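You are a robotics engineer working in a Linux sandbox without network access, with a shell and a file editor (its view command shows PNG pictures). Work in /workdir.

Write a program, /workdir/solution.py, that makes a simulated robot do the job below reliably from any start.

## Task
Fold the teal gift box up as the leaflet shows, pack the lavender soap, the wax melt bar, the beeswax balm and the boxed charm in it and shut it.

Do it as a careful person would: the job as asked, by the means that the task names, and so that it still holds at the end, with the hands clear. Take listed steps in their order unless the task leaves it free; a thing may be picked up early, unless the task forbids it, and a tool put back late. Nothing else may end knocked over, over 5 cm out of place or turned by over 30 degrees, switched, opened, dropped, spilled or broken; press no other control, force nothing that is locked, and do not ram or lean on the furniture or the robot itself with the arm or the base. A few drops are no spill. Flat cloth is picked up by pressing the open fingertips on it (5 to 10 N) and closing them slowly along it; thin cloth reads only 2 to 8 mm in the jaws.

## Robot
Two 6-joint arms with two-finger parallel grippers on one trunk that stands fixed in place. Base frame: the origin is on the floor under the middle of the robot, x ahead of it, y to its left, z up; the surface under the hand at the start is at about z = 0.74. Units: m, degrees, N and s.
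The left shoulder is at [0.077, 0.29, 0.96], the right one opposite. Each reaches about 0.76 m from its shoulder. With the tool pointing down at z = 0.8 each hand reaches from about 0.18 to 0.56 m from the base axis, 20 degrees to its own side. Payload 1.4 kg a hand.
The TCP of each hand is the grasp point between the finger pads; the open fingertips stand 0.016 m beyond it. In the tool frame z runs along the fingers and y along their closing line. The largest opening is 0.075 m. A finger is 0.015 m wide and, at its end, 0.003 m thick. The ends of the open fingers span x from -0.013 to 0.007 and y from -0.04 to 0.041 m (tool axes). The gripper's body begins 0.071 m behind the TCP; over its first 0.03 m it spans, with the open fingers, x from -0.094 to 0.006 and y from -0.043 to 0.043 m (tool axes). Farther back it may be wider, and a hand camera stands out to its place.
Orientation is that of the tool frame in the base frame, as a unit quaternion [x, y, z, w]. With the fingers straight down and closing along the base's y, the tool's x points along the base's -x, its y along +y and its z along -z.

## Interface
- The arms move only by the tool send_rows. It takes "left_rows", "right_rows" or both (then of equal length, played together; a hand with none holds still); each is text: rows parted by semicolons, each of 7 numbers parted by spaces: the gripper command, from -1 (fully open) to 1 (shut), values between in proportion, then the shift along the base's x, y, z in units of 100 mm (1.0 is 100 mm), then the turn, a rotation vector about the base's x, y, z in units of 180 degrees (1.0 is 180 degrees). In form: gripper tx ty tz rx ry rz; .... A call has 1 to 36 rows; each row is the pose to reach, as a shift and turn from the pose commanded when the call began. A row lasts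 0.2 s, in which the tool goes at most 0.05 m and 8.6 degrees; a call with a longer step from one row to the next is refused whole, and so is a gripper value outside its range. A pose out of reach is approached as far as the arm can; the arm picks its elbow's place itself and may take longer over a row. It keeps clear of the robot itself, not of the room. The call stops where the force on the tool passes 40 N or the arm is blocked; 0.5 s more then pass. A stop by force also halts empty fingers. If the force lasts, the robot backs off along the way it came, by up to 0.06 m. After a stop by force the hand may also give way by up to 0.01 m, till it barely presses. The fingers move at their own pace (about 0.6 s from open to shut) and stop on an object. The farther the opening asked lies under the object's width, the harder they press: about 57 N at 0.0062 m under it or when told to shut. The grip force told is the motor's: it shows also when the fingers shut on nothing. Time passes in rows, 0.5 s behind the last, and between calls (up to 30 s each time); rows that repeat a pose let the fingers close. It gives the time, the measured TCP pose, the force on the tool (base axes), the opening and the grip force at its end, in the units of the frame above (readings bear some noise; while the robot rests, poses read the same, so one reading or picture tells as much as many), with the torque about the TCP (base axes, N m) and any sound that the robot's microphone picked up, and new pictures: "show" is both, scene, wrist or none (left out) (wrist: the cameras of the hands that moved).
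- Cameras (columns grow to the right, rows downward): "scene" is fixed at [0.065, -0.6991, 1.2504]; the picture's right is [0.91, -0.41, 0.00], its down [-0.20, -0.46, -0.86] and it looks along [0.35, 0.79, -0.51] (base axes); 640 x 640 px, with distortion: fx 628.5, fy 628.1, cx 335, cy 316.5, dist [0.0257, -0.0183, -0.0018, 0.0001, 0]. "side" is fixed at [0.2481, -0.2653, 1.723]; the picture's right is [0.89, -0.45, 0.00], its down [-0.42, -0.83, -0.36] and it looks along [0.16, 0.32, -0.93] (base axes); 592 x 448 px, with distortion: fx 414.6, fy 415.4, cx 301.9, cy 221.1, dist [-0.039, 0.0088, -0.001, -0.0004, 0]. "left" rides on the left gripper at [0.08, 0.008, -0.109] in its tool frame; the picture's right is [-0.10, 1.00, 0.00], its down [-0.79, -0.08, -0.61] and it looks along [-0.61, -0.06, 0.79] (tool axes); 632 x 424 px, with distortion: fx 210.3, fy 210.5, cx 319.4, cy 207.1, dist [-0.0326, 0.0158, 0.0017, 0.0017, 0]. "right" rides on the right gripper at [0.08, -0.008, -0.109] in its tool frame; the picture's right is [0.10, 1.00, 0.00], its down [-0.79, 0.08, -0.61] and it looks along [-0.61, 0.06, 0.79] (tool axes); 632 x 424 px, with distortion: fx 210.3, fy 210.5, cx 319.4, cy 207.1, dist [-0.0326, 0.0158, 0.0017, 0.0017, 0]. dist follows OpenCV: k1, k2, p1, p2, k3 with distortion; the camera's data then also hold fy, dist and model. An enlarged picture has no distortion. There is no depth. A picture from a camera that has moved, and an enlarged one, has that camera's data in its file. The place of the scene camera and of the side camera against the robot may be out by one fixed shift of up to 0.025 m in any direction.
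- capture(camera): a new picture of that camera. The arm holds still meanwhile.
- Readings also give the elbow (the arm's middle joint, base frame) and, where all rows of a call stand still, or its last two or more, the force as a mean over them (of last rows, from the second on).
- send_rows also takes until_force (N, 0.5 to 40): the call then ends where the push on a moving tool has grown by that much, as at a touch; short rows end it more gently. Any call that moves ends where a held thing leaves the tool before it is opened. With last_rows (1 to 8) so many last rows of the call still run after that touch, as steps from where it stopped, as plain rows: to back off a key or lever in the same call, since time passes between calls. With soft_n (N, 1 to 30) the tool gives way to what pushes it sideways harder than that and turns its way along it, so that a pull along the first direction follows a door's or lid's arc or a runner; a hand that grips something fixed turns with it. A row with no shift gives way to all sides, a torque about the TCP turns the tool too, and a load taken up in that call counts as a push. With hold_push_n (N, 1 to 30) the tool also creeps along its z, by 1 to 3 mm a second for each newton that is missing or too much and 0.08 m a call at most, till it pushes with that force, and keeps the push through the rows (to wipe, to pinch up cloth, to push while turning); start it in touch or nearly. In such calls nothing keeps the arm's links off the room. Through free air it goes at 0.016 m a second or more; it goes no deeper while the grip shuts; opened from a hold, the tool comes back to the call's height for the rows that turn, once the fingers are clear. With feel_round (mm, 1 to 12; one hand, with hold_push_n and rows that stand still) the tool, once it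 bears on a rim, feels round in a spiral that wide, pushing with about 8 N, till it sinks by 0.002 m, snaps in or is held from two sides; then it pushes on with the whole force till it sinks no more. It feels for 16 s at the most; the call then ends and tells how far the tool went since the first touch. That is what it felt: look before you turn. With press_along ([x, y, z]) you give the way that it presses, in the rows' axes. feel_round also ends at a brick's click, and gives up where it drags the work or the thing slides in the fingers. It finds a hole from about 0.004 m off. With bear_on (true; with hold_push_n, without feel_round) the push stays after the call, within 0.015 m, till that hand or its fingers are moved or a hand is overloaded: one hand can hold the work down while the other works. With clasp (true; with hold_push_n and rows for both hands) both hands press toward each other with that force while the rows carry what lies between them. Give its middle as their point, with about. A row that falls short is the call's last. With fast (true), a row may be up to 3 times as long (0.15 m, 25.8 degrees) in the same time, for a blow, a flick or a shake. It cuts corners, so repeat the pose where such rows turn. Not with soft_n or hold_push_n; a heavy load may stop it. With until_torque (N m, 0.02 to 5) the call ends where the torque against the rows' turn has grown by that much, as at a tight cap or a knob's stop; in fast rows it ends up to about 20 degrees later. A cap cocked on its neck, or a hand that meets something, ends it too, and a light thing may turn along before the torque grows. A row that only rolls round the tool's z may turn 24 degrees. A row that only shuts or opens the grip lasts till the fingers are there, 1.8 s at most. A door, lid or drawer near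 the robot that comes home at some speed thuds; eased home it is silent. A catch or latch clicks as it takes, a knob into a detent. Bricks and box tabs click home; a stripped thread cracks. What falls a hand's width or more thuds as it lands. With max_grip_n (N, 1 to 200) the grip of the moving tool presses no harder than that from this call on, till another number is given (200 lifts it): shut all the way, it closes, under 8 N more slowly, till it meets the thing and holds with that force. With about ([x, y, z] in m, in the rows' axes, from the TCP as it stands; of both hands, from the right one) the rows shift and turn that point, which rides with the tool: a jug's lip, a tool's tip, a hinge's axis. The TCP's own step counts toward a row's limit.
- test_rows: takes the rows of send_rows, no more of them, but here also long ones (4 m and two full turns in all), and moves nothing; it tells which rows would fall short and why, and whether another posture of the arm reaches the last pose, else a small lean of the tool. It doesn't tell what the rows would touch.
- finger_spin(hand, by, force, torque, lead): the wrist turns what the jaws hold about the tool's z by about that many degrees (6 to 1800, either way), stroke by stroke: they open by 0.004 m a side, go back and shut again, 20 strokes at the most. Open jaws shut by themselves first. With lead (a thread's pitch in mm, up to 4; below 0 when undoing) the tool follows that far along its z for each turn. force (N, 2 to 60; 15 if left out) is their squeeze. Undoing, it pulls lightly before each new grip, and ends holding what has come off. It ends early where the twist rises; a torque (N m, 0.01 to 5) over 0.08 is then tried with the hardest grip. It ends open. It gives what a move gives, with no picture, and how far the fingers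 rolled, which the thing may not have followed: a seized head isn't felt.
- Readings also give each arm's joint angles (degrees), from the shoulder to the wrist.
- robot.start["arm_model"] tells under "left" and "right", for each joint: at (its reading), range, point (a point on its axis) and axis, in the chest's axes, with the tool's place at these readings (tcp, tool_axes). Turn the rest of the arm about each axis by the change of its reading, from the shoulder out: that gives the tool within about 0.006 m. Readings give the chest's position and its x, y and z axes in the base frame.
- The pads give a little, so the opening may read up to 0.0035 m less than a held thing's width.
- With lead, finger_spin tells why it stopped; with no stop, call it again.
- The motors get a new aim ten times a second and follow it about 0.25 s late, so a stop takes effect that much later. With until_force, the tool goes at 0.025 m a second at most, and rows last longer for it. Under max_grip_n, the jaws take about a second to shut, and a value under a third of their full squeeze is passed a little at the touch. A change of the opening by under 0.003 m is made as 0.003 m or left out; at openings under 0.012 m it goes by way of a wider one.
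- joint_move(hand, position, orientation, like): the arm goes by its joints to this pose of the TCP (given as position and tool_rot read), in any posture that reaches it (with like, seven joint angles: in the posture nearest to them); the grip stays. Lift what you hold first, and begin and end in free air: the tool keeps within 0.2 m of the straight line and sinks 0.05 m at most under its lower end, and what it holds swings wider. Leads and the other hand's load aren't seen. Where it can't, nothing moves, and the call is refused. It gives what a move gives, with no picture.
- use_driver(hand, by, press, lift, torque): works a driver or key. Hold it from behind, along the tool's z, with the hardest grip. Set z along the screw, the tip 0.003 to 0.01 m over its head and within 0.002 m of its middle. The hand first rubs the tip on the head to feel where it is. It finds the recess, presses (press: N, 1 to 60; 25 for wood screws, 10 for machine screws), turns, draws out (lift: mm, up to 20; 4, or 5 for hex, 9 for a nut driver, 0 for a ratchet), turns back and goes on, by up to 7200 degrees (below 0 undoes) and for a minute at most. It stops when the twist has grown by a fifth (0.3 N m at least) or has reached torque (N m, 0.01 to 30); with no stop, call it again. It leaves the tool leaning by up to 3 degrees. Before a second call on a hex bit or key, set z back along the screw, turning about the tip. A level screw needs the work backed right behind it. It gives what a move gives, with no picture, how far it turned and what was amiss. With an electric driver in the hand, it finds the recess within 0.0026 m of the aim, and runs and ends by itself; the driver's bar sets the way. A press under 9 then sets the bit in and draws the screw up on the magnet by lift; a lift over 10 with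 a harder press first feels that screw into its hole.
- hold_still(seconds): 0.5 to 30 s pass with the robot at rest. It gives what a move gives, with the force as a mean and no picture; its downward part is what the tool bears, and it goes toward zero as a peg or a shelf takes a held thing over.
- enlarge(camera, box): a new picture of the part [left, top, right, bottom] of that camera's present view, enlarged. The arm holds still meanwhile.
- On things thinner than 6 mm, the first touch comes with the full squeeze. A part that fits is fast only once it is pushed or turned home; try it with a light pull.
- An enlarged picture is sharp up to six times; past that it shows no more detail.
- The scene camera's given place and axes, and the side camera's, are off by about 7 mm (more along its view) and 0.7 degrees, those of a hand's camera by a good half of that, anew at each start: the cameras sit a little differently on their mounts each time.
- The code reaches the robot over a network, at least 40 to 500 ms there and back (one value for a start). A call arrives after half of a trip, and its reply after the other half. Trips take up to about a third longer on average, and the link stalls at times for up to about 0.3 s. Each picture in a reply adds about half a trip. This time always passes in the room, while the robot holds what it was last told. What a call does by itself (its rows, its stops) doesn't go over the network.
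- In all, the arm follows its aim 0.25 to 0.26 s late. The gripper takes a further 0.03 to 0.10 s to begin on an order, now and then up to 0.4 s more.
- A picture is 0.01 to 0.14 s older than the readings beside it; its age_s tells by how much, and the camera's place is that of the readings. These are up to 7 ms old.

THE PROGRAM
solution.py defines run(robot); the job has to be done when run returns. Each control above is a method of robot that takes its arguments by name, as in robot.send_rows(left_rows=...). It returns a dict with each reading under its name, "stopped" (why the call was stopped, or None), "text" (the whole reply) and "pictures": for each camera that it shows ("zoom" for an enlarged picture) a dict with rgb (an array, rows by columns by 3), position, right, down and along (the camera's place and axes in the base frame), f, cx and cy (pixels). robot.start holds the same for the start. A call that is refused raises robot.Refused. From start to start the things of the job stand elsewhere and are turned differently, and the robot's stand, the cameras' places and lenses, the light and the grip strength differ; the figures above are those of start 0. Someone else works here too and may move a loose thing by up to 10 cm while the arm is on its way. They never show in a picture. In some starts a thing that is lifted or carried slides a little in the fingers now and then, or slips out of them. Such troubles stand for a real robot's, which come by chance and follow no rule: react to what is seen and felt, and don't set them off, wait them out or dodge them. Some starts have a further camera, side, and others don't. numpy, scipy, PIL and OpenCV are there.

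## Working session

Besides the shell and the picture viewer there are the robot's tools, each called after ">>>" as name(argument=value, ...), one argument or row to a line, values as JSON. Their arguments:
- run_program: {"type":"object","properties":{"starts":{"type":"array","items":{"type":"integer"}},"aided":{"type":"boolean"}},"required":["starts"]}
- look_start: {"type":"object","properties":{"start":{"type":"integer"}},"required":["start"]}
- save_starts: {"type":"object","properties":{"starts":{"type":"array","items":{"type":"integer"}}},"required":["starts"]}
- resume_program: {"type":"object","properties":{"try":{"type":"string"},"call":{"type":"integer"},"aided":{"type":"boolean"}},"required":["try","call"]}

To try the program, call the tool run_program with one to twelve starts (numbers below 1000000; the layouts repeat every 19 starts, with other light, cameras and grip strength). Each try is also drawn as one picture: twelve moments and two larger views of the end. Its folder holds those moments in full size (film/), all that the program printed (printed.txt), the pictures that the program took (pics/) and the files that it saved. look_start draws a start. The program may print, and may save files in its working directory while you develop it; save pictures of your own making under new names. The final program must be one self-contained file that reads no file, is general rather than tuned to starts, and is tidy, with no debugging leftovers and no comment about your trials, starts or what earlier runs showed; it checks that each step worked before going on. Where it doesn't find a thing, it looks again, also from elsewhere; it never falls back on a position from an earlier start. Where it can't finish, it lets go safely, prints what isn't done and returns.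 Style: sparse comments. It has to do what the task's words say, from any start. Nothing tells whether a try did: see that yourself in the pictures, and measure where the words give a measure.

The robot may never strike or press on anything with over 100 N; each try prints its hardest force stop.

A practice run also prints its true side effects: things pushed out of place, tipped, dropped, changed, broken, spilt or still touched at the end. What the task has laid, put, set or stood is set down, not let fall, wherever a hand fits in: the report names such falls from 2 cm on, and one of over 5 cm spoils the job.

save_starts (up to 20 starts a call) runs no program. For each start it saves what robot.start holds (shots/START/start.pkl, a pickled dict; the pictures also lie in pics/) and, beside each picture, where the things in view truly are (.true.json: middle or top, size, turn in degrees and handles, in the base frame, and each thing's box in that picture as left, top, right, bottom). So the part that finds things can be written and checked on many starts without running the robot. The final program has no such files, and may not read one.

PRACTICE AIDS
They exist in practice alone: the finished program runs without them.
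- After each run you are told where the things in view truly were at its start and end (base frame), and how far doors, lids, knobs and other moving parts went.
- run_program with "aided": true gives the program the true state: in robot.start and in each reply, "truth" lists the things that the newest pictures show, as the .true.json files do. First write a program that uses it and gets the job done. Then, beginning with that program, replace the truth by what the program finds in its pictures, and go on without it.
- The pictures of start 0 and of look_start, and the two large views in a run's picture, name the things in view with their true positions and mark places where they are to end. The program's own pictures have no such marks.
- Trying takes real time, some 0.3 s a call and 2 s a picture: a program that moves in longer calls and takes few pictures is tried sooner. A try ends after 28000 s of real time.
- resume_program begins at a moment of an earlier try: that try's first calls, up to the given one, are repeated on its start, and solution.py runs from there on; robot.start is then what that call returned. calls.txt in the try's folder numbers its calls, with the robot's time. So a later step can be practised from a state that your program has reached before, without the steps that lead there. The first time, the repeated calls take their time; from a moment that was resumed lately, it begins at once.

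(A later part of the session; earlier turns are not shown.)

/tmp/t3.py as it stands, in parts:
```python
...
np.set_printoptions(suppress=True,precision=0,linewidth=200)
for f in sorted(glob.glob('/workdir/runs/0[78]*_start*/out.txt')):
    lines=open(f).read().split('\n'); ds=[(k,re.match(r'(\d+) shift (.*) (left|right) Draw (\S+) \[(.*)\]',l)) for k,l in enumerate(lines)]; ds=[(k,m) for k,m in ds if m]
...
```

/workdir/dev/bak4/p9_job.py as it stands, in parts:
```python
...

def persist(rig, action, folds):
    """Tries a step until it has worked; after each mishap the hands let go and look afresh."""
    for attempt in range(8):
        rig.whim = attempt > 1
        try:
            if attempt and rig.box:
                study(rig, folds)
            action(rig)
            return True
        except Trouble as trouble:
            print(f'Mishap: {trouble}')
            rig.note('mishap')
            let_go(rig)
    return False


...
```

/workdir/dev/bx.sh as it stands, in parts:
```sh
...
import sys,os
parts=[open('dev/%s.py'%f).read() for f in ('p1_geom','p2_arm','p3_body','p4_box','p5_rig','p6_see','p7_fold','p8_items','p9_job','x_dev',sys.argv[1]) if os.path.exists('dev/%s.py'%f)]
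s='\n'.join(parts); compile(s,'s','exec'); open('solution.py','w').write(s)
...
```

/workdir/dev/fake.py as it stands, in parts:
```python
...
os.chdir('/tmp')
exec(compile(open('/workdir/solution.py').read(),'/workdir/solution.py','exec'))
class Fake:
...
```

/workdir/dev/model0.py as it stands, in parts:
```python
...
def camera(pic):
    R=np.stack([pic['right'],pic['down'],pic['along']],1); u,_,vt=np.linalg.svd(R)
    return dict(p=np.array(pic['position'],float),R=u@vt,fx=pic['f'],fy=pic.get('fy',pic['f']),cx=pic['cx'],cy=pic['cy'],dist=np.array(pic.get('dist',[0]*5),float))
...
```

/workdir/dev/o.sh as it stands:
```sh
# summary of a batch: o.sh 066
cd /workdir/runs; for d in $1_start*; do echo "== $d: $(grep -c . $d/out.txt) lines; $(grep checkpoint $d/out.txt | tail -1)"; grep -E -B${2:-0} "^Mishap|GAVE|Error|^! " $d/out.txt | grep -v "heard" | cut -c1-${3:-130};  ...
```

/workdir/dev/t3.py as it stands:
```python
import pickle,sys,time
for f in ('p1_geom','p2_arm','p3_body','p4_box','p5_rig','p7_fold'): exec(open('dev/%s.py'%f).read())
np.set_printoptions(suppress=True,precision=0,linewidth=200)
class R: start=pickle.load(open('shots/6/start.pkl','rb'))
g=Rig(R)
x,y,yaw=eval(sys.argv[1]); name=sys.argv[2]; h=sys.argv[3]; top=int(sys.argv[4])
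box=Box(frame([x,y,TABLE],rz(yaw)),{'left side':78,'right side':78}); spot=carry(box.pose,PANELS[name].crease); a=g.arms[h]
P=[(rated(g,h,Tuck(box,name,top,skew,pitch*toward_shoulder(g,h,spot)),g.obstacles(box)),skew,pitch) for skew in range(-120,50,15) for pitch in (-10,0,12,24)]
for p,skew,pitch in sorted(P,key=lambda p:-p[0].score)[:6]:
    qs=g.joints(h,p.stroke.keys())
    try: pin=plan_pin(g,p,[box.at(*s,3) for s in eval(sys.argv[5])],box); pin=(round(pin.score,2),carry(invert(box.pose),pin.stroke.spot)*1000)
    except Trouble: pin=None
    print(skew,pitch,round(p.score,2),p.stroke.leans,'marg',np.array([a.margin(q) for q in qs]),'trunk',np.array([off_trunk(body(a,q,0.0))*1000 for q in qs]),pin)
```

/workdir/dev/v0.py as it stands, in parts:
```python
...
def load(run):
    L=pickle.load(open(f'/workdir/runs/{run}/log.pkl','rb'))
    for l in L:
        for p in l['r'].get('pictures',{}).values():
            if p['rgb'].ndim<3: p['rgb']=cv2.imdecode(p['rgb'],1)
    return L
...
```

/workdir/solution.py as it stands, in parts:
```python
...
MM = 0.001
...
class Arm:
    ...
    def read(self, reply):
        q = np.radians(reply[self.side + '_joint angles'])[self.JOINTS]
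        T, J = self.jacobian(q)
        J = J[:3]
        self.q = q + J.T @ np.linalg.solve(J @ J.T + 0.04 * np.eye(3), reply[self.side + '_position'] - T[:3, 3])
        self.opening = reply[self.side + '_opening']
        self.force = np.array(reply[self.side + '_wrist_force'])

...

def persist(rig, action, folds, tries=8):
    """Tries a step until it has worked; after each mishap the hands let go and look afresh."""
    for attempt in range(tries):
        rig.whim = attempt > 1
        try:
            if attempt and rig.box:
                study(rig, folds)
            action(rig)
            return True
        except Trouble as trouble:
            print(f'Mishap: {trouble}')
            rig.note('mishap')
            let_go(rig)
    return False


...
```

>>> run_program(
  starts=[97,98,100,102,106,107,108,110],
  aided=true,
)

```text
start 97: the program ran to its end; ended at 1441 s after 674 calls; force stops 0; side effects: none; picture: runs/090_start97/film.png
truly, at the start (base frame, m): teal gift box middle [0.392, -0.037, 0.741], turned 110.0 degrees; lavender soap middle [0.286, 0.209, 0.749], turned 164.0 degrees; teal gift box inside top [0.39, -0.038, 0.743], turned 110.0 degrees; wax melt bar middle [0.603, 0.116, 0.748], turned -96.0 degrees; beeswax balm middle [0.43, -0.444, 0.749], turned -173.0 degrees; boxed charm middle [0.622, -0.157, 0.748], turned 121.0 degrees; teal gift box left back ear middle [0.338, -0.178, 0.741], turned to 0.0 degrees (shut 90.0, open 0.0); teal gift box right side middle [0.353, 0.07, 0.741], turned to 0.0 degrees (shut 90.0, open 0.0); teal gift box left side middle [0.431, -0.144, 0.741], turned to 0.0 degrees (shut 90.0, open 0.0); teal gift box right back ear middle [0.261, 0.036, 0.741],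 turned to 0.0 degrees (shut 90.0, open 0.0); teal gift box back wall middle [0.299, -0.071, 0.741], turned to -0.0 degrees (shut 90.0, open 0.0); teal gift box left lid wing middle [0.243, -0.202, 0.741], turned to 0.0 degrees (shut 90.0, open 0.0); teal gift box right front ear middle [0.449, 0.105, 0.741], turned to -0.0 degrees (shut 90.0, open 0.0); teal gift box lid middle [0.21, -0.103, 0.741], turned to -0.0 degrees (shut 90.0, open 0.0); teal gift box left front ear middle [0.527, -0.11, 0.741], turned to -0.0 degrees (shut 90.0, open 0.0); teal gift box right lid wing middle [0.172, -0.006, 0.741], turned to 0.0 degrees (shut 90.0, open 0.0)
truly, at the end (base frame, m): teal gift box middle [0.382, 0.035, 0.741], turned 179.0 degrees; teal gift box inside top [0.382, 0.033, 0.743], turned 179.0 degrees; boxed charm middle [0.336, 0.064, 0.751], turned 179.0 degrees; teal gift box wall top middle [0.383, 0.108, 0.787], turned to 80.4 degrees (shut 90.0, open 0.0); teal gift box right front ear middle [0.32, 0.109, 0.764], turned to 89.6 degrees (shut 90.0, open 0.0); teal gift box front wall middle [0.383, 0.111, 0.764], turned to 89.4 degrees (shut 90.0, open 0.0); teal gift box inner wall middle [0.383, 0.104, 0.766], turned to 98.6 degrees (shut 90.0, open 0.0); teal gift box lid flap middle [0.383, 0.1, 0.769], turned to 87.0 degrees (shut 90.0, open 0.0); teal gift box left front ear middle [0.446, 0.107, 0.764], turned to 89.6 degrees (shut 90.0, open 0.0); teal gift box right back ear middle [0.314, -0.038, 0.764], turned to 89.4 degrees (shut 90.0, open 0.0); teal gift box back wall middle [0.38, -0.043, 0.764], turned to 87.2 degrees (shut 90.0, open 0.0); teal gift box lid middle [0.382, 0.028, 0.787], turned to 92.6 degrees (shut 90.0, open 0.0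); teal gift box right lid wing middle [0.298, 0.032, 0.77], turned to 101.2 degrees (shut 90.0, open 0.0); teal gift box right side middle [0.29, 0.036, 0.764], turned to 90.2 degrees (shut 90.0, open 0.0); teal gift box left back ear middle [0.446, -0.04, 0.764], turned to 89.4 degrees (shut 90.0, open 0.0); teal gift box left side middle [0.473, 0.033, 0.764], turned to 90.2 degrees (shut 90.0, open 0.0)
truly, parts that move: teal gift box left back ear turns from 90 (shut) to 0 (open) degrees: 0 at the start, -73 to 155.8 on the way, 89.4 at the end; teal gift box right side turns from 90 (shut) to 0 (open) degrees: 0 at the start, 0 to 159.2 on the way, 90.2 at the end; teal gift box left side turns from 90 (shut) to 0 (open) degrees: 0 at the start, 0 to 159 on the way, 90.2 at the end; teal gift box right back ear turns from 90 (shut) to 0 (open) degrees: 0 at the start, -73.7 to 160.3 on the way, 89.4 at the end; teal gift box back wall turns from 90 (shut) to 0 (open) degrees: -0 at the start, -1.2 to 90.6 on the way, 87.2 at the end; teal gift box left lid wing turns from 90 (shut) to 0 (open) degrees: 0 at the start, 0 to 172 on the way, 101.1 at the end; teal gift box right front ear turns from 90 (shut) to 0 (open) degrees: -0 at the start, -73.8 to 139.2 on the way, 89.6 at the end; teal gift box lid turns from 90 (shut) to 0 (open) degrees: -0 at the start, -2 to 92.6 on the way, 92.6 at the end

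start 98: the program ran to its end; ended at 1239 s after 633 calls; force stops 0; side effects: none; picture: runs/090_start98/film.png
truly, at the start (base frame, m): teal gift box middle [0.512, 0.178, 0.741], turned 81.0 degrees; lavender soap middle [0.413, 0.386, 0.749], turned 7.0 degrees; teal gift box inside top [0.51, 0.178, 0.743], turned 81.0 degrees; wax melt bar middle [0.531, 0.382, 0.748], turned -126.0 degrees; beeswax balm middle [0.708, 0.029, 0.749], turned 81.0 degrees; boxed charm middle [0.396, -0.087, 0.748], turned -54.0 degrees; teal gift box right lid wing middle [0.334, 0.31, 0.741], turned to 0.0 degrees (shut 90.0, open 0.0); teal gift box lid middle [0.321, 0.207, 0.741], turned to -0.0 degrees (shut 90.0, open 0.0); teal gift box right back ear middle [0.432, 0.306, 0.741], turned to 0.0 degrees (shut 90.0, open 0.0); teal gift box back wall middle [0.414, 0.193, 0.741], turned to -0.0 degrees (shut 90.0, open 0.0); teal gift box lid flap middle [0.233, 0.22, 0.741], turned to -0.0 degrees (shut 90.0, open 0.0); teal gift box left lid wing middle [0.303, 0.105, 0.741], turned to 0.0 degrees (shut 90.0, open 0.0); teal gift box right side middle [0.529, 0.291, 0.741], turned to 0.0 degrees (shut 90.0, open 0.0); teal gift box left back ear middle [0.398, 0.08, 0.741], turned to 0.0 degrees (shut 90.0, open 0.0); teal gift box left side middle [0.495, 0.065, 0.741], turned to 0.0 degrees (shut 90.0, open 0.0); teal gift box right front ear middle [0.63, 0.276, 0.741], turned to -0.0 degrees (shut 90.0, open 0.0)
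truly, at the end (base frame, m): teal gift box middle [0.382, 0.013, 0.741], turned -180.0 degrees; teal gift box inside top [0.382, 0.011, 0.743], turned -180.0 degrees; boxed charm middle [0.338, 0.042, 0.751], turned -1.0 degrees; teal gift box wall top middle [0.382, 0.087, 0.787], turned to 77.9 degrees (shut 90.0, open 0.0); teal gift box right front ear middle [0.319, 0.086, 0.764], turned to 89.6 degrees (shut 90.0, open 0.0); teal gift box front wall middle [0.382, 0.09, 0.764], turned to 89.5 degrees (shut 90.0, open 0.0); teal gift box inner wall middle [0.382, 0.083, 0.766], turned to 101.0 degrees (shut 90.0, open 0.0); teal gift box lid flap middle [0.382, 0.078, 0.769], turned to 86.9 degrees (shut 90.0, open 0.0); teal gift box back wall middle [0.382, -0.065, 0.764], turned to 87.2 degrees (shut 90.0, open 0.0); teal gift box lid middle [0.382, 0.006, 0.787], turned to 92.6 degrees (shut 90.0, open 0.0); teal gift box right side middle [0.29, 0.013, 0.764], turned to 89.8 degrees (shut 90.0, open 0.0); teal gift box right lid wing middle [0.298, 0.009, 0.77], turned to 99.5 degrees (shut 90.0, open 0.0); teal gift box left side middle [0.473, 0.013, 0.764], turned to 90.0 degrees (shut 90.0, open 0.0)
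truly, parts that move: teal gift box right lid wing turns from 90 (shut) to 0 (open) degrees: 0 at the start, 0 to 172 on the way, 99.5 at the end; teal gift box lid turns from 90 (shut) to 0 (open) degrees: -0 at the start, -1.5 to 92.6 on the way, 92.6 at the end; teal gift box right back ear turns from 90 (shut) to 0 (open) degrees: 0 at the start, -74.2 to 148.7 on the way, 89.4 at the end; teal gift box back wall turns from 90 (shut) to 0 (open) degrees: -0 at the start, -1.1 to 90.6 on the way, 87.2 at the end; teal gift box lid flap turns from 90 (shut) to 0 (open) degrees: -0 at the start, -0 to 109.1 on the way, 86.9 at the end; teal gift box left lid wing turns from 90 (shut) to 0 (open) degrees: 0 at the start, 0 to 172 on the way, 99.5 at the end; teal gift box right side turns from 90 (shut) to 0 (open) degrees: 0 at the start, 0 to 159.4 on the way, 89.8 at the end; teal gift box left back ear turns from 90 (shut) to 0 (open) degrees: 0 at the start, -75 to 148.9 on the way, 89.4 at the end

start 100: the program ran to its end; ended at 1508 s after 706 calls; force stops 0; side effects: none; picture: runs/090_start100/film.png
truly, at the start (base frame, m): teal gift box middle [0.455, 0.135, 0.741], turned 160.0 degrees; lavender soap middle [0.278, 0.155, 0.749], turned 156.0 degrees; teal gift box inside top [0.454, 0.134, 0.743], turned 160.0 degrees; wax melt bar middle [0.326, 0.434, 0.748], turned -28.0 degrees; beeswax balm middle [0.262, -0.348, 0.749], turned -55.0 degrees; boxed charm middle [0.308, -0.193, 0.748], turned 180.0 degrees; teal gift box right lid wing middle [0.29, -0.014, 0.741], turned to 0.0 degrees (shut 90.0, open 0.0); teal gift box lid flap middle [0.358, -0.131, 0.741], turned to 0.0 degrees (shut 90.0, open 0.0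); teal gift box lid middle [0.389, -0.046, 0.741], turned to 0.0 degrees (shut 90.0, open 0.0); teal gift box right back ear middle [0.314, 0.081, 0.741], turned to 0.0 degrees (shut 90.0, open 0.0); teal gift box right side middle [0.347, 0.174, 0.741], turned to 0.0 degrees (shut 90.0, open 0.0); teal gift box back wall middle [0.421, 0.042, 0.741], turned to -0.0 degrees (shut 90.0, open 0.0); teal gift box right front ear middle [0.382, 0.27, 0.741], turned to -0.0 degrees (shut 90.0, open 0.0); teal gift box left lid wing middle [0.486, -0.084, 0.741], turned to 0.0 degrees (shut 90.0, open 0.0); teal gift box front wall middle [0.489, 0.229, 0.741], turned to -0.0 degrees (shut 90.0, open 0.0); teal gift box left back ear middle [0.528, 0.004, 0.741], turned to 0.0 degrees (shut 90.0, open 0.0)
truly, at the end (base frame, m): teal gift box middle [0.388, 0.018, 0.741], turned 179.0 degrees; teal gift box inside top [0.388, 0.016, 0.743], turned 179.0 degrees; teal gift box wall top middle [0.389, 0.092, 0.787], turned to 81.2 degrees (shut 90.0, open 0.0); teal gift box right front ear middle [0.326, 0.092, 0.764], turned to 89.6 degrees (shut 90.0, open 0.0); teal gift box front wall middle [0.389, 0.095, 0.764], turned to 89.4 degrees (shut 90.0, open 0.0); teal gift box inner wall middle [0.389, 0.088, 0.765], turned to 97.8 degrees (shut 90.0, open 0.0); teal gift box lid flap middle [0.389, 0.083, 0.769], turned to 86.9 degrees (shut 90.0, open 0.0); teal gift box back wall middle [0.387, -0.06, 0.764], turned to 87.2 degrees (shut 90.0, open 0.0); teal gift box right side middle [0.296, 0.019, 0.764], turned to 90.1 degrees (shut 90.0, open 0.0); teal gift box right lid wing middle [0.304, 0.015, 0.77], turned to 101.2 degrees (shut 90.0, open 0.0); teal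 gift box lid middle [0.388, 0.011, 0.787], turned to 92.6 degrees (shut 90.0, open 0.0); teal gift box left back ear middle [0.453, -0.056, 0.764], turned to 89.4 degrees (shut 90.0, open 0.0); teal gift box left lid wing middle [0.471, 0.013, 0.77], turned to 101.3 degrees (shut 90.0, open 0.0); teal gift box left side middle [0.479, 0.017, 0.764], turned to 90.1 degrees (shut 90.0, open 0.0)
truly, parts that move: teal gift box right lid wing turns from 90 (shut) to 0 (open) degrees: 0 at the start, 0 to 172 on the way, 101.2 at the end; teal gift box lid flap turns from 90 (shut) to 0 (open) degrees: 0 at the start, 0 to 111.8 on the way, 86.9 at the end; teal gift box lid turns from 90 (shut) to 0 (open) degrees: 0 at the start, -0.6 to 92.6 on the way, 92.6 at the end; teal gift box right back ear turns from 90 (shut) to 0 (open) degrees: 0 at the start, -72.4 to 160.5 on the way, 89.4 at the end; teal gift box right side turns from 90 (shut) to 0 (open) degrees: 0 at the start, 0 to 158.8 on the way, 90.1 at the end; teal gift box back wall turns from 90 (shut) to 0 (open) degrees: -0 at the start, -0.8 to 90.6 on the way, 87.2 at the end; teal gift box right front ear turns from 90 (shut) to 0 (open) degrees: -0 at the start, -72.4 to 133.8 on the way, 89.6 at the end; teal gift box left lid wing turns from 90 (shut) to 0 (open) degrees: 0 at the start, 0 to 172 on the way, 101.3 at the end

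start 102: the program ran to its end; ended at 1202 s after 615 calls; force stops 0; side effects: none; picture: runs/090_start102/film.png
truly, at the start (base frame, m): teal gift box middle [0.457, 0.132, 0.741], turned -113.0 degrees; lavender soap middle [0.707, 0.303, 0.749], turned 79.0 degrees; teal gift box inside top [0.459, 0.132, 0.743], turned -113.0 degrees; wax melt bar middle [0.43, 0.363, 0.748], turned 57.0 degrees; beeswax balm middle [0.419, -0.232, 0.749], turned 100.0 degrees; boxed charm middle [0.402, -0.069, 0.748], turned -81.0 degrees; teal gift box wall top middle [0.342, 0.181, 0.741], turned to -0.0 degrees (shut 90.0, open 0.0); teal gift box inner wall middle [0.318, 0.191, 0.741], turned to 0.0 degrees (shut 90.0, open 0.0); teal gift box front wall middle [0.366, 0.171, 0.741], turned to -0.0 degrees (shut 90.0, open 0.0); teal gift box left front ear middle [0.408, 0.277, 0.741], turned to -0.0 degrees (shut 90.0, open 0.0); teal gift box right side middle [0.413, 0.027, 0.741], turned to 0.0 degrees (shut 90.0, open 0.0); teal gift box right front ear middle [0.319, 0.067, 0.741], turned to -0.0 degrees (shut 90.0, open 0.0); teal gift box left side middle [0.502, 0.238, 0.741], turned to 0.0 degrees (shut 90.0, open 0.0); teal gift box right back ear middle [0.504, -0.011, 0.741], turned to 0.0 degrees (shut 90.0, open 0.0); teal gift box back wall middle [0.549, 0.094, 0.741], turned to -0.0 degrees (shut 90.0, open 0.0); teal gift box left back ear middle [0.592, 0.199, 0.741], turned to 0.0 degrees (shut 90.0, open 0.0)
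truly, at the end (base frame, m): teal gift box middle [0.38, 0.024, 0.741], turned -179.0 degrees; teal gift box inside top [0.38, 0.023, 0.743], turned -179.0 degrees; beeswax balm middle [0.421, -0.002, 0.752], turned 101.0 degrees; boxed charm middle [0.332, 0.056, 0.751], turned 2.0 degrees; teal gift box wall top middle [0.378, 0.098, 0.787], turned to 80.2 degrees (shut 90.0, open 0.0); teal gift box right front ear middle [0.315, 0.097, 0.764], turned to 89.6 degrees (shut 90.0, open 0.0); teal gift box front wall middle [0.378, 0.101, 0.764], turned to 89.4 degrees (shut 90.0, open 0.0); teal gift box inner wall middle [0.378, 0.094, 0.766], turned to 98.8 degrees (shut 90.0, open 0.0); teal gift box lid flap middle [0.378, 0.09, 0.768], turned to 86.7 degrees (shut 90.0, open 0.0); teal gift box right back ear middle [0.315, -0.05, 0.764], turned to 89.4 degrees (shut 90.0, open 0.0); teal gift box back wall middle [0.381, -0.053, 0.764], turned to 87.2 degrees (shut 90.0, open 0.0); teal gift box lid middle [0.38, 0.017, 0.786], turned to 92.8 degrees (shut 90.0, open 0.0); teal gift box right side middle [0.288, 0.023, 0.764], turned to 89.8 degrees (shut 90.0, open 0.0); teal gift box right lid wing middle [0.296, 0.018, 0.769], turned to 99.4 degrees (shut 90.0, open 0.0); teal gift box left lid wing middle [0.464, 0.022, 0.769], turned to 98.4 degrees (shut 90.0, open 0.0); teal gift box left side middle [0.471, 0.026, 0.764], turned to 90.2 degrees (shut 90.0, open 0.0)
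truly, parts that move: teal gift box wall top turns from 90 (shut) to 0 (open) degrees: -0 at the start, -0 to 97.9 on the way, 80.2 at the end; teal gift box inner wall turns from 90 (shut) to 0 (open) degrees: 0 at the start, 0 to 100.1 on the way, 98.8 at the end; teal gift box front wall turns from 90 (shut) to 0 (open) degrees: -0 at the start, -0.3 to 90.6 on the way, 89.4 at the end; teal gift box left front ear turns from 90 (shut) to 0 (open) degrees: -0 at the start, -73.3 to 135 on the way, 89.6 at the end; teal gift box right side turns from 90 (shut) to 0 (open) degrees: 0 at the start, 0 to 159.3 on the way, 89.8 at the end; teal gift box right front ear turns from 90 (shut) to 0 (open) degrees: -0 at the start, -74 to 139.2 on the way, 89.6 at the end; teal gift box left side turns from 90 (shut) to 0 (open) degrees: 0 at the start, 0 to 159.1 on the way, 90.2 at the end; teal gift box right back ear turns from 90 (shut) to 0 (open) degrees: 0 at the start, -73.9 to 147.7 on the way, 89.4 at the end

start 106: the program ran to its end; ended at 1722 s after 794 calls; force stops 0; side effects: none; picture: runs/090_start106/film.png
truly, at the start (base frame, m): teal gift box middle [0.321, -0.014, 0.741], turned -98.0 degrees; lavender soap middle [0.537, 0.291, 0.749], turned 97.0 degrees; teal gift box inside top [0.323, -0.014, 0.743], turned -98.0 degrees; wax melt bar middle [0.45, 0.259, 0.748], turned 10.0 degrees; beeswax balm middle [0.235, -0.243, 0.749], turned 24.0 degrees; boxed charm middle [0.4, -0.397, 0.748], turned -47.0 degrees; teal gift box left side middle [0.337, 0.099, 0.741], turned to 0.0 degrees (shut 90.0, open 0.0); teal gift box left front ear middle [0.236, 0.113, 0.741], turned to -0.0 degrees (shut 90.0, open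 0.0); teal gift box left back ear middle [0.435, 0.085, 0.741], turned to 0.0 degrees (shut 90.0, open 0.0); teal gift box front wall middle [0.223, 0.0, 0.741], turned to -0.0 degrees (shut 90.0, open 0.0); teal gift box right side middle [0.305, -0.127, 0.741], turned to 0.0 degrees (shut 90.0, open 0.0); teal gift box wall top middle [0.197, 0.004, 0.741], turned to -0.0 degrees (shut 90.0, open 0.0); teal gift box back wall middle [0.419, -0.028, 0.741], turned to -0.0 degrees (shut 90.0, open 0.0); teal gift box inner wall middle [0.172, 0.007, 0.741], turned to -0.0 degrees (shut 90.0, open 0.0); teal gift box right back ear middle [0.403, -0.141, 0.741], turned to 0.0 degrees (shut 90.0, open 0.0); teal gift box right front ear middle [0.204, -0.113, 0.741], turned to -0.0 degrees (shut 90.0, open 0.0)
truly, at the end (base frame, m): teal gift box middle [0.384, 0.041, 0.741], turned -179.0 degrees; teal gift box wall top middle [0.382, 0.115, 0.787], turned to 80.2 degrees (shut 90.0, open 0.0); teal gift box right front ear middle [0.32, 0.114, 0.764], turned to 89.6 degrees (shut 90.0, open 0.0); teal gift box front wall middle [0.382, 0.118, 0.764], turned to 89.4 degrees (shut 90.0, open 0.0); teal gift box inner wall middle [0.382, 0.111, 0.766], turned to 98.7 degrees (shut 90.0, open 0.0); teal gift box lid flap middle [0.383, 0.107, 0.769], turned to 87.0 degrees (shut 90.0, open 0.0); teal gift box lid middle [0.384, 0.034, 0.787], turned to 92.5 degrees (shut 90.0, open 0.0); teal gift box right lid wing middle [0.3, 0.036, 0.77], turned to 101.2 degrees (shut 90.0, open 0.0); teal gift box right side middle [0.292, 0.04, 0.764], turned to 90.1 degrees (shut 90.0, open 0.0); teal gift box right back ear middle [0.319, -0.033, 0.764], turned to 89.4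 degrees (shut 90.0, open 0.0); teal gift box back wall middle [0.385, -0.036, 0.764], turned to 87.2 degrees (shut 90.0, open 0.0); teal gift box left lid wing middle [0.468, 0.039, 0.77], turned to 99.9 degrees (shut 90.0, open 0.0); teal gift box left side middle [0.475, 0.043, 0.764], turned to 90.1 degrees (shut 90.0, open 0.0)
truly, parts that move: teal gift box left side turns from 90 (shut) to 0 (open) degrees: 0 at the start, 0 to 159.6 on the way, 90.1 at the end; teal gift box left front ear turns from 90 (shut) to 0 (open) degrees: -0 at the start, -74.9 to 143.5 on the way, 89.6 at the end; teal gift box left back ear turns from 90 (shut) to 0 (open) degrees: 0 at the start, -74.9 to 153.8 on the way, 89.4 at the end; teal gift box front wall turns from 90 (shut) to 0 (open) degrees: -0 at the start, -0 to 90.6 on the way, 89.4 at the end; teal gift box right side turns from 90 (shut) to 0 (open) degrees: 0 at the start, 0 to 159.7 on the way, 90.1 at the end; teal gift box wall top turns from 90 (shut) to 0 (open) degrees: -0 at the start, -0 to 97.5 on the way, 80.2 at the end; teal gift box back wall turns from 90 (shut) to 0 (open) degrees: -0 at the start, -0.9 to 90.6 on the way, 87.2 at the end; teal gift box inner wall turns from 90 (shut) to 0 (open) degrees: -0 at the start, -0 to 110.7 on the way, 98.7 at the end

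start 107: the program ran to its end; ended at 1354 s after 676 calls; force stops 0; side effects: none; picture: runs/090_start107/film.png
truly, at the start (base frame, m): teal gift box middle [0.451, 0.06, 0.741], turned 68.0 degrees; lavender soap middle [0.318, 0.307, 0.749], turned 5.0 degrees; teal gift box inside top [0.449, 0.061, 0.743], turned 68.0 degrees; wax melt bar middle [0.65, 0.221, 0.748], turned 50.0 degrees; beeswax balm middle [0.53, -0.179, 0.749], turned 113.0 degrees; boxed charm middle [0.385, -0.249, 0.748], turned -9.0 degrees; teal gift box left back ear middle [0.317, -0.009, 0.741], turned to 0.0 degrees (shut 90.0, open 0.0); teal gift box left side middle [0.408, -0.046, 0.741], turned to 0.0 degrees (shut 90.0, open 0.0); teal gift box lid middle [0.271, 0.132, 0.741], turned to -0.0 degrees (shut 90.0, open 0.0); teal gift box left lid wing middle [0.23, 0.037, 0.741], turned to 0.0 degrees (shut 90.0, open 0.0); teal gift box back wall middle [0.359, 0.097, 0.741], turned to -0.0 degrees (shut 90.0, open 0.0); teal gift box right lid wing middle [0.307, 0.23, 0.741], turned to 0.0 degrees (shut 90.0, open 0.0); teal gift box left front ear middle [0.503, -0.083, 0.741], turned to -0.0 degrees (shut 90.0, open 0.0); teal gift box lid flap middle [0.188, 0.166, 0.741], turned to -0.0 degrees (shut 90.0, open 0.0); teal gift box right back ear middle [0.402, 0.203, 0.741], turned to 0.0 degrees (shut 90.0, open 0.0); teal gift box right side middle [0.493, 0.166, 0.741], turned to 0.0 degrees (shut 90.0, open 0.0)
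truly, at the end (base frame, m): teal gift box middle [0.382, 0.021, 0.741], turned 180.0 degrees; teal gift box inside top [0.382, 0.019, 0.743], turned 180.0 degrees; beeswax balm middle [0.424, -0.005, 0.752], turned 112.0 degrees; boxed charm middle [0.338, 0.047, 0.751], turned 0.0 degrees; teal gift box wall top middle [0.383, 0.095, 0.787], turned to 81.8 degrees (shut 90.0, open 0.0); teal gift box right front ear middle [0.32, 0.095, 0.764], turned to 89.6 degrees (shut 90.0, open 0.0); teal gift box front wall middle [0.383, 0.098, 0.764], turned to 89.4 degrees (shut 90.0, open 0.0); teal gift box inner wall middle [0.383, 0.091, 0.765], turned to 97.2 degrees (shut 90.0, open 0.0); teal gift box lid flap middle [0.383, 0.086, 0.768], turned to 86.8 degrees (shut 90.0, open 0.0); teal gift box left front ear middle [0.446, 0.094, 0.764], turned to 89.6 degrees (shut 90.0, open 0.0); teal gift box back wall middle [0.382, -0.057, 0.764], turned to 87.2 degrees (shut 90.0, open 0.0); teal gift box right back ear middle [0.316, -0.052, 0.764], turned to 89.4 degrees (shut 90.0, open 0.0); teal gift box lid middle [0.382, 0.014, 0.787], turned to 92.7 degrees (shut 90.0, open 0.0); teal gift box right lid wing middle [0.298, 0.018, 0.77], turned to 100.1 degrees (shut 90.0, open 0.0); teal gift box right side middle [0.291, 0.022, 0.764], turned to 90.2 degrees (shut 90.0, open 0.0); teal gift box left back ear middle [0.448, -0.053, 0.764], turned to 89.4 degrees (shut 90.0, open 0.0)
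truly, parts that move: teal gift box left back ear turns from 90 (shut) to 0 (open) degrees: 0 at the start, -74.7 to 152.6 on the way, 89.4 at the end; teal gift box left side turns from 90 (shut) to 0 (open) degrees: 0 at the start, 0 to 159.5 on the way, 90.1 at the end; teal gift box lid turns from 90 (shut) to 0 (open) degrees: -0 at the start, -0.5 to 92.7 on the way, 92.7 at the end; teal gift box left lid wing turns from 90 (shut) to 0 (open) degrees: 0 at the start, 0 to 172 on the way, 98.8 at the end; teal gift box back wall turns from 90 (shut) to 0 (open) degrees: -0 at the start, -0.8 to 90.6 on the way, 87.2 at the end; teal gift box right lid wing turns from 90 (shut) to 0 (open) degrees: 0 at the start, 0 to 172 on the way, 100.1 at the end; teal gift box left front ear turns from 90 (shut) to 0 (open) degrees: -0 at the start, -74.7 to 141.7 on the way, 89.6 at the end; teal gift box lid flap turns from 90 (shut) to 0 (open) degrees: -0 at the start, -0 to 110.7 on the way, 86.8 at the end

start 108: the program ran to its end; ended at 1251 s after 624 calls; force stops 0; side effects: none; picture: runs/090_start108/film.png
truly, at the start (base frame, m): teal gift box middle [0.313, -0.028, 0.741], turned -66.0 degrees; lavender soap middle [0.403, 0.256, 0.749], turned -150.0 degrees; teal gift box inside top [0.315, -0.027, 0.743], turned -66.0 degrees; wax melt bar middle [0.209, 0.185, 0.748], turned -75.0 degrees; beeswax balm middle [0.231, -0.285, 0.749], turned 94.0 degrees; boxed charm middle [0.389, -0.203, 0.748], turned 86.0 degrees; teal gift box left back ear middle [0.356, 0.117, 0.741], turned to 0.0 degrees (shut 90.0, open 0.0); teal gift box right side middle [0.36, -0.132, 0.741], turned to 0.0 degrees (shut 90.0, open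 0.0); teal gift box left side middle [0.266, 0.076, 0.741], turned to 0.0 degrees (shut 90.0, open 0.0); teal gift box right front ear middle [0.268, -0.174, 0.741], turned to -0.0 degrees (shut 90.0, open 0.0); teal gift box left lid wing middle [0.448, 0.148, 0.741], turned to 0.0 degrees (shut 90.0, open 0.0); teal gift box right back ear middle [0.45, -0.091, 0.741], turned to 0.0 degrees (shut 90.0, open 0.0); teal gift box back wall middle [0.403, 0.013, 0.741], turned to -0.0 degrees (shut 90.0, open 0.0); teal gift box left front ear middle [0.173, 0.034, 0.741], turned to -0.0 degrees (shut 90.0, open 0.0); teal gift box front wall middle [0.223, -0.069, 0.741], turned to -0.0 degrees (shut 90.0, open 0.0); teal gift box wall top middle [0.199, -0.08, 0.741], turned to -0.0 degrees (shut 90.0, open 0.0)
truly, at the end (base frame, m): teal gift box middle [0.388, 0.028, 0.741], turned 179.0 degrees; boxed charm middle [0.344, 0.056, 0.751], turned 0.0 degrees; teal gift box wall top middle [0.388, 0.102, 0.787], turned to 80.8 degrees (shut 90.0, open 0.0); teal gift box right front ear middle [0.326, 0.102, 0.764], turned to 89.6 degrees (shut 90.0, open 0.0); teal gift box front wall middle [0.388, 0.105, 0.764], turned to 89.4 degrees (shut 90.0, open 0.0); teal gift box inner wall middle [0.388, 0.098, 0.765], turned to 98.2 degrees (shut 90.0, open 0.0); teal gift box lid flap middle [0.388, 0.093, 0.768], turned to 87.0 degrees (shut 90.0, open 0.0); teal gift box right back ear middle [0.321, -0.043, 0.764], turned to 92.4 degrees (shut 90.0, open 0.0); teal gift box back wall middle [0.387, -0.05, 0.764], turned to 87.4 degrees (shut 90.0, open 0.0); teal gift box lid middle [0.388, 0.021, 0.787], turned to 92.5 degrees (shut 90.0, open 0.0); teal gift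 box right side middle [0.296, 0.029, 0.764], turned to 90.9 degrees (shut 90.0, open 0.0); teal gift box right lid wing middle [0.304, 0.025, 0.77], turned to 100.2 degrees (shut 90.0, open 0.0); teal gift box left side middle [0.479, 0.027, 0.764], turned to 90.1 degrees (shut 90.0, open 0.0)
truly, parts that move: teal gift box left back ear turns from 90 (shut) to 0 (open) degrees: 0 at the start, -73 to 172 on the way, 92 at the end; teal gift box right side turns from 90 (shut) to 0 (open) degrees: 0 at the start, 0 to 159.7 on the way, 90.9 at the end; teal gift box left side turns from 90 (shut) to 0 (open) degrees: 0 at the start, 0 to 159 on the way, 90.1 at the end; teal gift box right front ear turns from 90 (shut) to 0 (open) degrees: -0 at the start, -75.2 to 137.6 on the way, 89.6 at the end; teal gift box left lid wing turns from 90 (shut) to 0 (open) degrees: 0 at the start, 0 to 172 on the way, 99.3 at the end; teal gift box right back ear turns from 90 (shut) to 0 (open) degrees: 0 at the start, -75.2 to 164.4 on the way, 92.4 at the end; teal gift box back wall turns from 90 (shut) to 0 (open) degrees: -0 at the start, -1.6 to 90.7 on the way, 87.4 at the end; teal gift box left front ear turns from 90 (shut) to 0 (open) degrees: -0 at the start, -73.1 to 140.7 on the way, 89.6 at the end

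start 110: the program ran to its end; ended at 1269 s after 586 calls; force stops 0; side effects: none; picture: runs/090_start110/film.png
truly, at the start (base frame, m): teal gift box middle [0.397, 0.058, 0.741], turned -101.0 degrees; lavender soap middle [0.335, 0.296, 0.749], turned 76.0 degrees; teal gift box inside top [0.399, 0.058, 0.743], turned -101.0 degrees; wax melt bar middle [0.584, 0.235, 0.748], turned -92.0 degrees; beeswax balm middle [0.302, -0.153, 0.749], turned -6.0 degrees; boxed charm middle [0.344, -0.28, 0.748], turned -56.0 degrees; teal gift box right side middle [0.376, -0.054, 0.741], turned to -0.0 degrees (shut 90.0, open 0.0); teal gift box right front ear middle [0.276, -0.034, 0.741], turned to 0.0 degrees (shut 90.0, open 0.0); teal gift box left front ear middle [0.318, 0.19, 0.741], turned to 0.0 degrees (shut 90.0, open 0.0); teal gift box wall top middle [0.274, 0.082, 0.741], turned to 0.0 degrees (shut 90.0, open 0.0); teal gift box right back ear middle [0.472, -0.072, 0.741], turned to 0.0 degrees (shut 90.0, open 0.0); teal gift box inner wall middle [0.249, 0.087, 0.741], turned to 0.0 degrees (shut 90.0, open 0.0); teal gift box front wall middle [0.299, 0.077, 0.741], turned to 0.0 degrees (shut 90.0, open 0.0); teal gift box left side middle [0.418, 0.171, 0.741], turned to -0.0 degrees (shut 90.0, open 0.0); teal gift box back wall middle [0.495, 0.04, 0.741], turned to 0.0 degrees (shut 90.0, open 0.0); teal gift box right lid wing middle [0.57, -0.081, 0.742], turned to 0.0 degrees (shut 90.0, open 0.0)
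truly, at the end (base frame, m): teal gift box middle [0.38, 0.014, 0.741], turned -180.0 degrees; teal gift box inside top [0.38, 0.013, 0.743], turned -180.0 degrees; boxed charm middle [0.338, 0.041, 0.751], turned 0.0 degrees; teal gift box wall top middle [0.379, 0.088, 0.787], turned to 80.4 degrees (shut 90.0, open 0.0); teal gift box right front ear middle [0.316, 0.087, 0.764], turned to 89.6 degrees (shut 90.0, open 0.0); teal gift box front wall middle [0.379, 0.091, 0.764], turned to 89.4 degrees (shut 90.0, open 0.0); teal gift box inner wall middle [0.379, 0.084, 0.766], turned to 98.5 degrees (shut 90.0, open 0.0); teal gift box lid flap middle [0.379, 0.08, 0.768], turned to 86.8 degrees (shut 90.0, open 0.0); teal gift box right back ear middle [0.314, -0.06, 0.764], turned to 89.4 degrees (shut 90.0, open 0.0); teal gift box back wall middle [0.38, -0.063, 0.764], turned to 87.2 degrees (shut 90.0, open 0.0); teal gift box lid middle [0.38, 0.007, 0.787], turned to 92.7 degrees (shut 90.0, open 0.0); teal gift box right lid wing middle [0.296, 0.009, 0.77], turned to 101.1 degrees (shut 90.0, open 0.0); teal gift box right side middle [0.288, 0.014, 0.764], turned to 90.3 degrees (shut 90.0, open 0.0); teal gift box left side middle [0.471, 0.015, 0.764], turned to 90.2 degrees (shut 90.0, open 0.0)
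truly, parts that move: teal gift box right side turns from 90 (shut) to 0 (open) degrees: -0 at the start, -0 to 159.4 on the way, 90.3 at the end; teal gift box right front ear turns from 90 (shut) to 0 (open) degrees: 0 at the start, -74.3 to 137.9 on the way, 89.6 at the end; teal gift box left front ear turns from 90 (shut) to 0 (open) degrees: 0 at the start, -76.9 to 142.9 on the way, 89.6 at the end; teal gift box wall top turns from 90 (shut) to 0 (open) degrees: 0 at the start, 0 to 97.5 on the way, 80.4 at the end; teal gift box right back ear turns from 90 (shut) to 0 (open) degrees: 0 at the start, -74.2 to 152.1 on the way, 89.4 at the end; teal gift box inner wall turns from 90 (shut) to 0 (open) degrees: 0 at the start, 0 to 100.5 on the way, 98.5 at the end; teal gift box front wall turns from 90 (shut) to 0 (open) degrees: 0 at the start, -0.1 to 90.6 on the way, 89.4 at the end; teal gift box left side turns from 90 (shut) to 0 (open) degrees: -0 at the start, -0 to 160.2 on the way, 90.2 at the end
```

```bash
cd /workdir; sh dev/o.sh 090 0 110 | grep -v -E "^--| end " | cut -c1-130; sed -i 's/0\[78\]\*_start/090_start/' /tmp/t3.py; python3 /tmp/t3.py; cat > dev/fin.py <<'E'
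# where the items truly were last seen, in the box frame
import pickle,glob,sys,numpy as np
N=('lavender soap','wax melt bar','boxed charm','beeswax balm')
for f in sorted(glob.glob(f'/workdir/runs/{sys.argv[1]}_start*/log.pkl')):
    out={}
    for l in pickle.load(open(f,'rb')):
        T={t['name']:t for t in l['r'].get('truth',[])}
        if 'teal gift box' in T:
            b=T['teal gift box']; a=np.radians(b['yaw']+90); R=np.array([[np.cos(a),np.sin(a)],[-np.sin(a),np.cos(a)]])
            for n in N:
                if n in T: out[n]=(*(R@(np.array(T[n]['centre'][:2])-b['centre'][:2])*1000).round().astype(int).tolist(),int(T[n]['centre'][2]*1000),T[n]['tilt'])
    print(f[14:-8],*[out.get(n) for n in N])
E
python3 dev/fin.py 090
```

```text
== 090_start100: 240 lines; checkpoint shut_lid call 704 t 1475.3
== 090_start102: 206 lines; checkpoint shut_lid call 613 t 1169.8
== 090_start106: 294 lines; checkpoint shut_lid call 792 t 1689.1
Mishap: the box is not seen where it should be
Mishap: the left lid wing has not stayed folded
Mishap: the right lid wing has not stayed folded
Mishap: the lid does not go down
== 090_start107: 233 lines; checkpoint shut_lid call 674 t 1322.2
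Mishap: the right lid wing has not stayed folded
== 090_start108: 206 lines; checkpoint shut_lid call 622 t 1218.1
== 090_start110: 198 lines; checkpoint shut_lid call 584 t 1235.4
== 090_start97: 235 lines; checkpoint shut_lid call 672 t 1408.0
Mishap: the left side has not stayed folded
== 090_start98: 210 lines; checkpoint shut_lid call 631 t 1206.4
090_start100 73 beesw 0.93 TOP from [ 262. -348.] miss [-8. -4.] tilt 0 lean 0 z 756 756 F 10.0
090_start102 466 laven 0.73 TOP from [707. 303.] miss [-4. 10.] tilt 0 lean 45 z 757 761 F 5.2
090_start102 475 laven 0.91 TOP from [596. 310.] miss [-3. 10.] tilt 0 lean 14 z 756 759 F 4.5
090_start106 72 beesw 0.87 TOP from [ 235. -243.] miss [14.  0.] tilt 0 lean 13 z 759 759 F 11.4
090_start107 55 wax m 0.82 TOP from [650. 221.] miss [1. 5.] tilt 0 lean 30 z 759 760 F 9.5
090_start108 55 wax m 0.8 TOP from [209. 185.] miss [2. 3.] tilt 0 lean 29 z 759 759 F 7.2
090_start110 463 wax m 0.93 TOP from [584. 235.] miss [ 0. -6.] tilt 0 lean 14 z 756 757 F 5.4
090_start97 59 wax m 0.82 TOP from [603. 116.] miss [-2.  7.] tilt 0 lean 30 z 757 760 F 6.2
090_start97 86 boxed 0.83 TOP from [ 622. -157.] miss [ 3. 20.] tilt 0 lean 30 z 756 757 F 7.6
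090_start98 92 beesw 0.63 TOP from [708.  29.] miss [-5. -7.] tilt 0 lean 56 z 761 765 F 6.4
090_start100 (30, -36, 752, 0) (-30, 25, 751, 0) (-28, -43, 751, 0) (27, 38, 752, 0)
090_start102 (24, -39, 752, 0) (-34, 28, 751, 0) (-33, -47, 751, 0) (27, 41, 752, 0)
090_start106 (23, -38, 752, 0) (-33, 30, 751, 0) (-30, -45, 751, 0) (26, 39, 752, 0)
090_start107 (25, -39, 752, 0) (-31, 31, 751, 0) (-26, -44, 751, 0) (26, 42, 752, 0)
090_start108 (23, -26, 752, 0) (-35, 27, 751, 0) (-27, -44, 751, 0) (28, 41, 752, 0)
090_start110 (25, -39, 752, 0) (-31, 34, 751, 0) (-27, -42, 751, 0) (24, 36, 752, 0)
090_start97 (24, -41, 752, 0) (-34, 28, 751, 0) (-28, -46, 751, 0) (27, 40, 752, 0)
090_start98 (24, -38, 752, 0) (-34, 32, 751, 0) (-29, -44, 751, 0) (25, 41, 752, 0)
```

```bash
cd /workdir; for s in 106 107 97; do grep -E "^Mishap" -B8 -A1 runs/090_start$s/out.txt | cut -c1-150 | grep -v lowered; echo ======; done | head -90
```

```text
left side left 1.0 (0, 1, 8) pin 0.93 22 [  0. -25.] [ 0.09  0.15 -0.98]
133  look r 199/210 [-1  2  0] 
138  look l 153/167 [0 1 0] 
154  look l 221/231 [1 3 0] lse=94/95
154 haul left left side 1.0
157  look l 127/134 [-1  2  0] 
159   grip 0.0024
163  look l FAILED
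Mishap: the box is not seen where it should be
164 mishap [0.374, -0.004, 0.742] -91.0 0 lse=93 lfer=-42 lber=-42
--
303   grip 0.0024
307  look l 101/109 [-2  1  0] 
pry left lid wing left 0.89 (-0.02, 1, 22) pin 0.77 19 [195. -68.] [ 0.06  0.34 -0.94]
310  look r 105/107 [-4  1  0] 
314  look l 114/117 [0 3 0] 
322   rolled 0.0458 [-3.7 11.  23.2]
323   rolled 0.0105 [ 1.7  5.  20.5]
325  look l 88/90 [-4  2  0] llwg=4/5
Mishap: the left lid wing has not stayed folded
326 mishap [0.336, 0.0, 0.742] -90.0 0 lse=90 lfer=83 lber=87 llwg=4 rse=89 rber=90
--
381  look l 101/102 [-3  2  0] 
396  look l 171/173 [-2  4  0] llwg=100/102
pry right lid wing right 0.89 (0.02, -1, 22) pin 0.48 22 [130.  68.] [ 0.4  -0.46 -0.79]
400  look l 289/296 [0 2 0] 
404  look r 114/116 [-1  2  0] 
412   rolled 0.0479 [ -3.3 -10.9  21.9]
413   rolled 0.0018 [-1.1 -6.  18.7]
415  look r 97/100 [-5  2  0] rlwg=5/4
Mishap: the right lid wing has not stayed folded
416 mishap [0.337, 0.0, 0.742] -90.0 0 llwg=101 rlwg=4
--
705  look l 155/172 [-4  1 -1] ld=74/72 lfp=106/122
707  look l 156/171 [-4  1 -1] ld=75/74 lfp=106/123
709  look l 157/171 [-4  1 -1] ld=75/74 lfp=106/123
711  look l 156/169 [-4  1 -1] ld=76/75 lfp=106/123
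Mishap: the lid does not go down
712 mishap [0.384, 0.024, 0.741] 180.0 0 fwl=89 wtp=79 iwl=99 bwl=90 ld=75 lfp=123 lfer=89 lber=90 rfer=89
======
328  look l 103/104 [-2  2 -1] 
341  look l 174/177 [-2  4 -1] llwg=99/100
pry right lid wing right 0.91 (0, -1, 22) pin 0.61 21 [130.  68.] [ 0.22 -0.45 -0.87]
345  look l 310/336 [ 0 -4  0] 
349  look r 106/109 [-1  1  0] 
357   rolled 0.0463 [ -3.2 -10.2  19.6]
358   rolled 0.001 [-0.1 -5.  17.1]
360  look r 90/94 [-3  2  0] rlwg=5/3
Mishap: the right lid wing has not stayed folded
361 mishap [0.338, 0.0, 0.742] -90.0 0 lse=89 lfer=81 lber=86 llwg=100 rse=90 rber=88 rlwg=3
======
179   grip 0.0023
183  look r 141/153 [  3 -12   0] 
pry left side left 1.0 (0, 1, 8) pin 0.65 21 [105. -65.] [ 0.01  0.56 -0.83]
186  look r 204/205 [  2 -12   0] 
190  look l 188/197 [  4 -10   0] 
198   rolled 0.055 [-0.1 12.7 27. ]
199   rolled 0.0191 [-0.4  8.2 23.5]
201  look l 143/156 [  1 -10   0] lse=4/3
Mishap: the left side has not stayed folded
202 mishap [0.372, 0.013, 0.742] -90.0 0 lse=3 rse=92 rber=-41
======
```

```bash
cd /workdir/dev; grep -n -E "\.(say|note|plans|checkpoint|note_call)\(|truth" p*.py | grep -v -E "^\S+\s+(rig|self)\.(say|note|plans|note_call)\(" ; cat > final.py <<'E'
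import re
HEAD='''"""Folds the teal gift box, packs the four items in it and shuts it.

A model of the blank is fitted to the pictures of the hand cameras. Each fit tells the place of the box, the angles of
its folds and the errors of the arm that holds the camera. One hand pins the card while the other folds it, and the
box is slid and turned to where both hands reach. Lengths are in m unless marked MM, and angles in degrees.
"""
'''
parts=[open('/workdir/dev/%s.py'%f).read() for f in ('p1_geom','p2_arm','p3_body','p4_box','p5_rig','p6_see','p7_fold','p8_items','p9_job')]
s=HEAD+'\n'.join(parts)
s=''.join(l for l in s.splitlines(True) if not re.match(r'\s*(rig|self)\.(say|note|plans|note_call)\(',l))
s=s.replace('def persist(rig, action, folds, tries=8):','def persist(rig, action, folds):').replace('for attempt in range(tries):','for attempt in range(8):')
s=re.sub(r'\n{4,}','\n\n\n',s).rstrip('\n')+'\n'
compile(s,'s','exec'); open('/workdir/solution.py','w').write(s)
E
python3 final.py; cd ..; wc solution.py; python3 -m pyflakes solution.py 2>&1 | head; python3 -m pycodestyle --max-line-length=125 solution.py 2>&1 | head -5; awk 'length>122' solution.py | wc -l; python3 - <<'E'
import ast,re,collections
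s=open('/workdir/solution.py').read(); t=ast.parse(s)
words=collections.Counter(re.findall(r'\w+',s))
for n in ast.walk(t):
    if isinstance(n,(ast.FunctionDef,ast.ClassDef)) and words[n.name]<2: print('unused def',n.name)
    if isinstance(n,ast.FunctionDef):
        st={x.id for x in ast.walk(n) if isinstance(x,ast.Name) and isinstance(x.ctx,ast.Store)}|{a.arg for a in n.args.args}
        ld={x.id for x in ast.walk(n) if isinstance(x,ast.Name) and isinstance(x.ctx,ast.Load)}
        u=st-ld-{'_','self'}
        if u: print(n.name,'unused',u)
attrs=collections.Counter(x.attr for x in ast.walk(t) if isinstance(x,ast.Attribute) and isinstance(x.ctx,ast.Load))
print({x.attr for x in ast.walk(t) if isinstance(x,ast.Attribute) and isinstance(x.ctx,ast.Store) and not attrs[x.attr]})
print([x.id for n in t.body if isinstance(n,ast.Assign) for x in ast.walk(n) if isinstance(x,ast.Name) and isinstance(x.ctx,ast.Store) and words[x.id]<2])
names=[n.name for n in t.body if isinstance(n,(ast.FunctionDef,ast.ClassDef))]; print([k for k,v in collections.Counter(names).items() if v>1])
E
```

```text
  2270  13008 106217 solution.py
python3.13: No module named pyflakes
python3.13: No module named pycodestyle
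9
unused def rx
unused def run
set()
[]
[]
```

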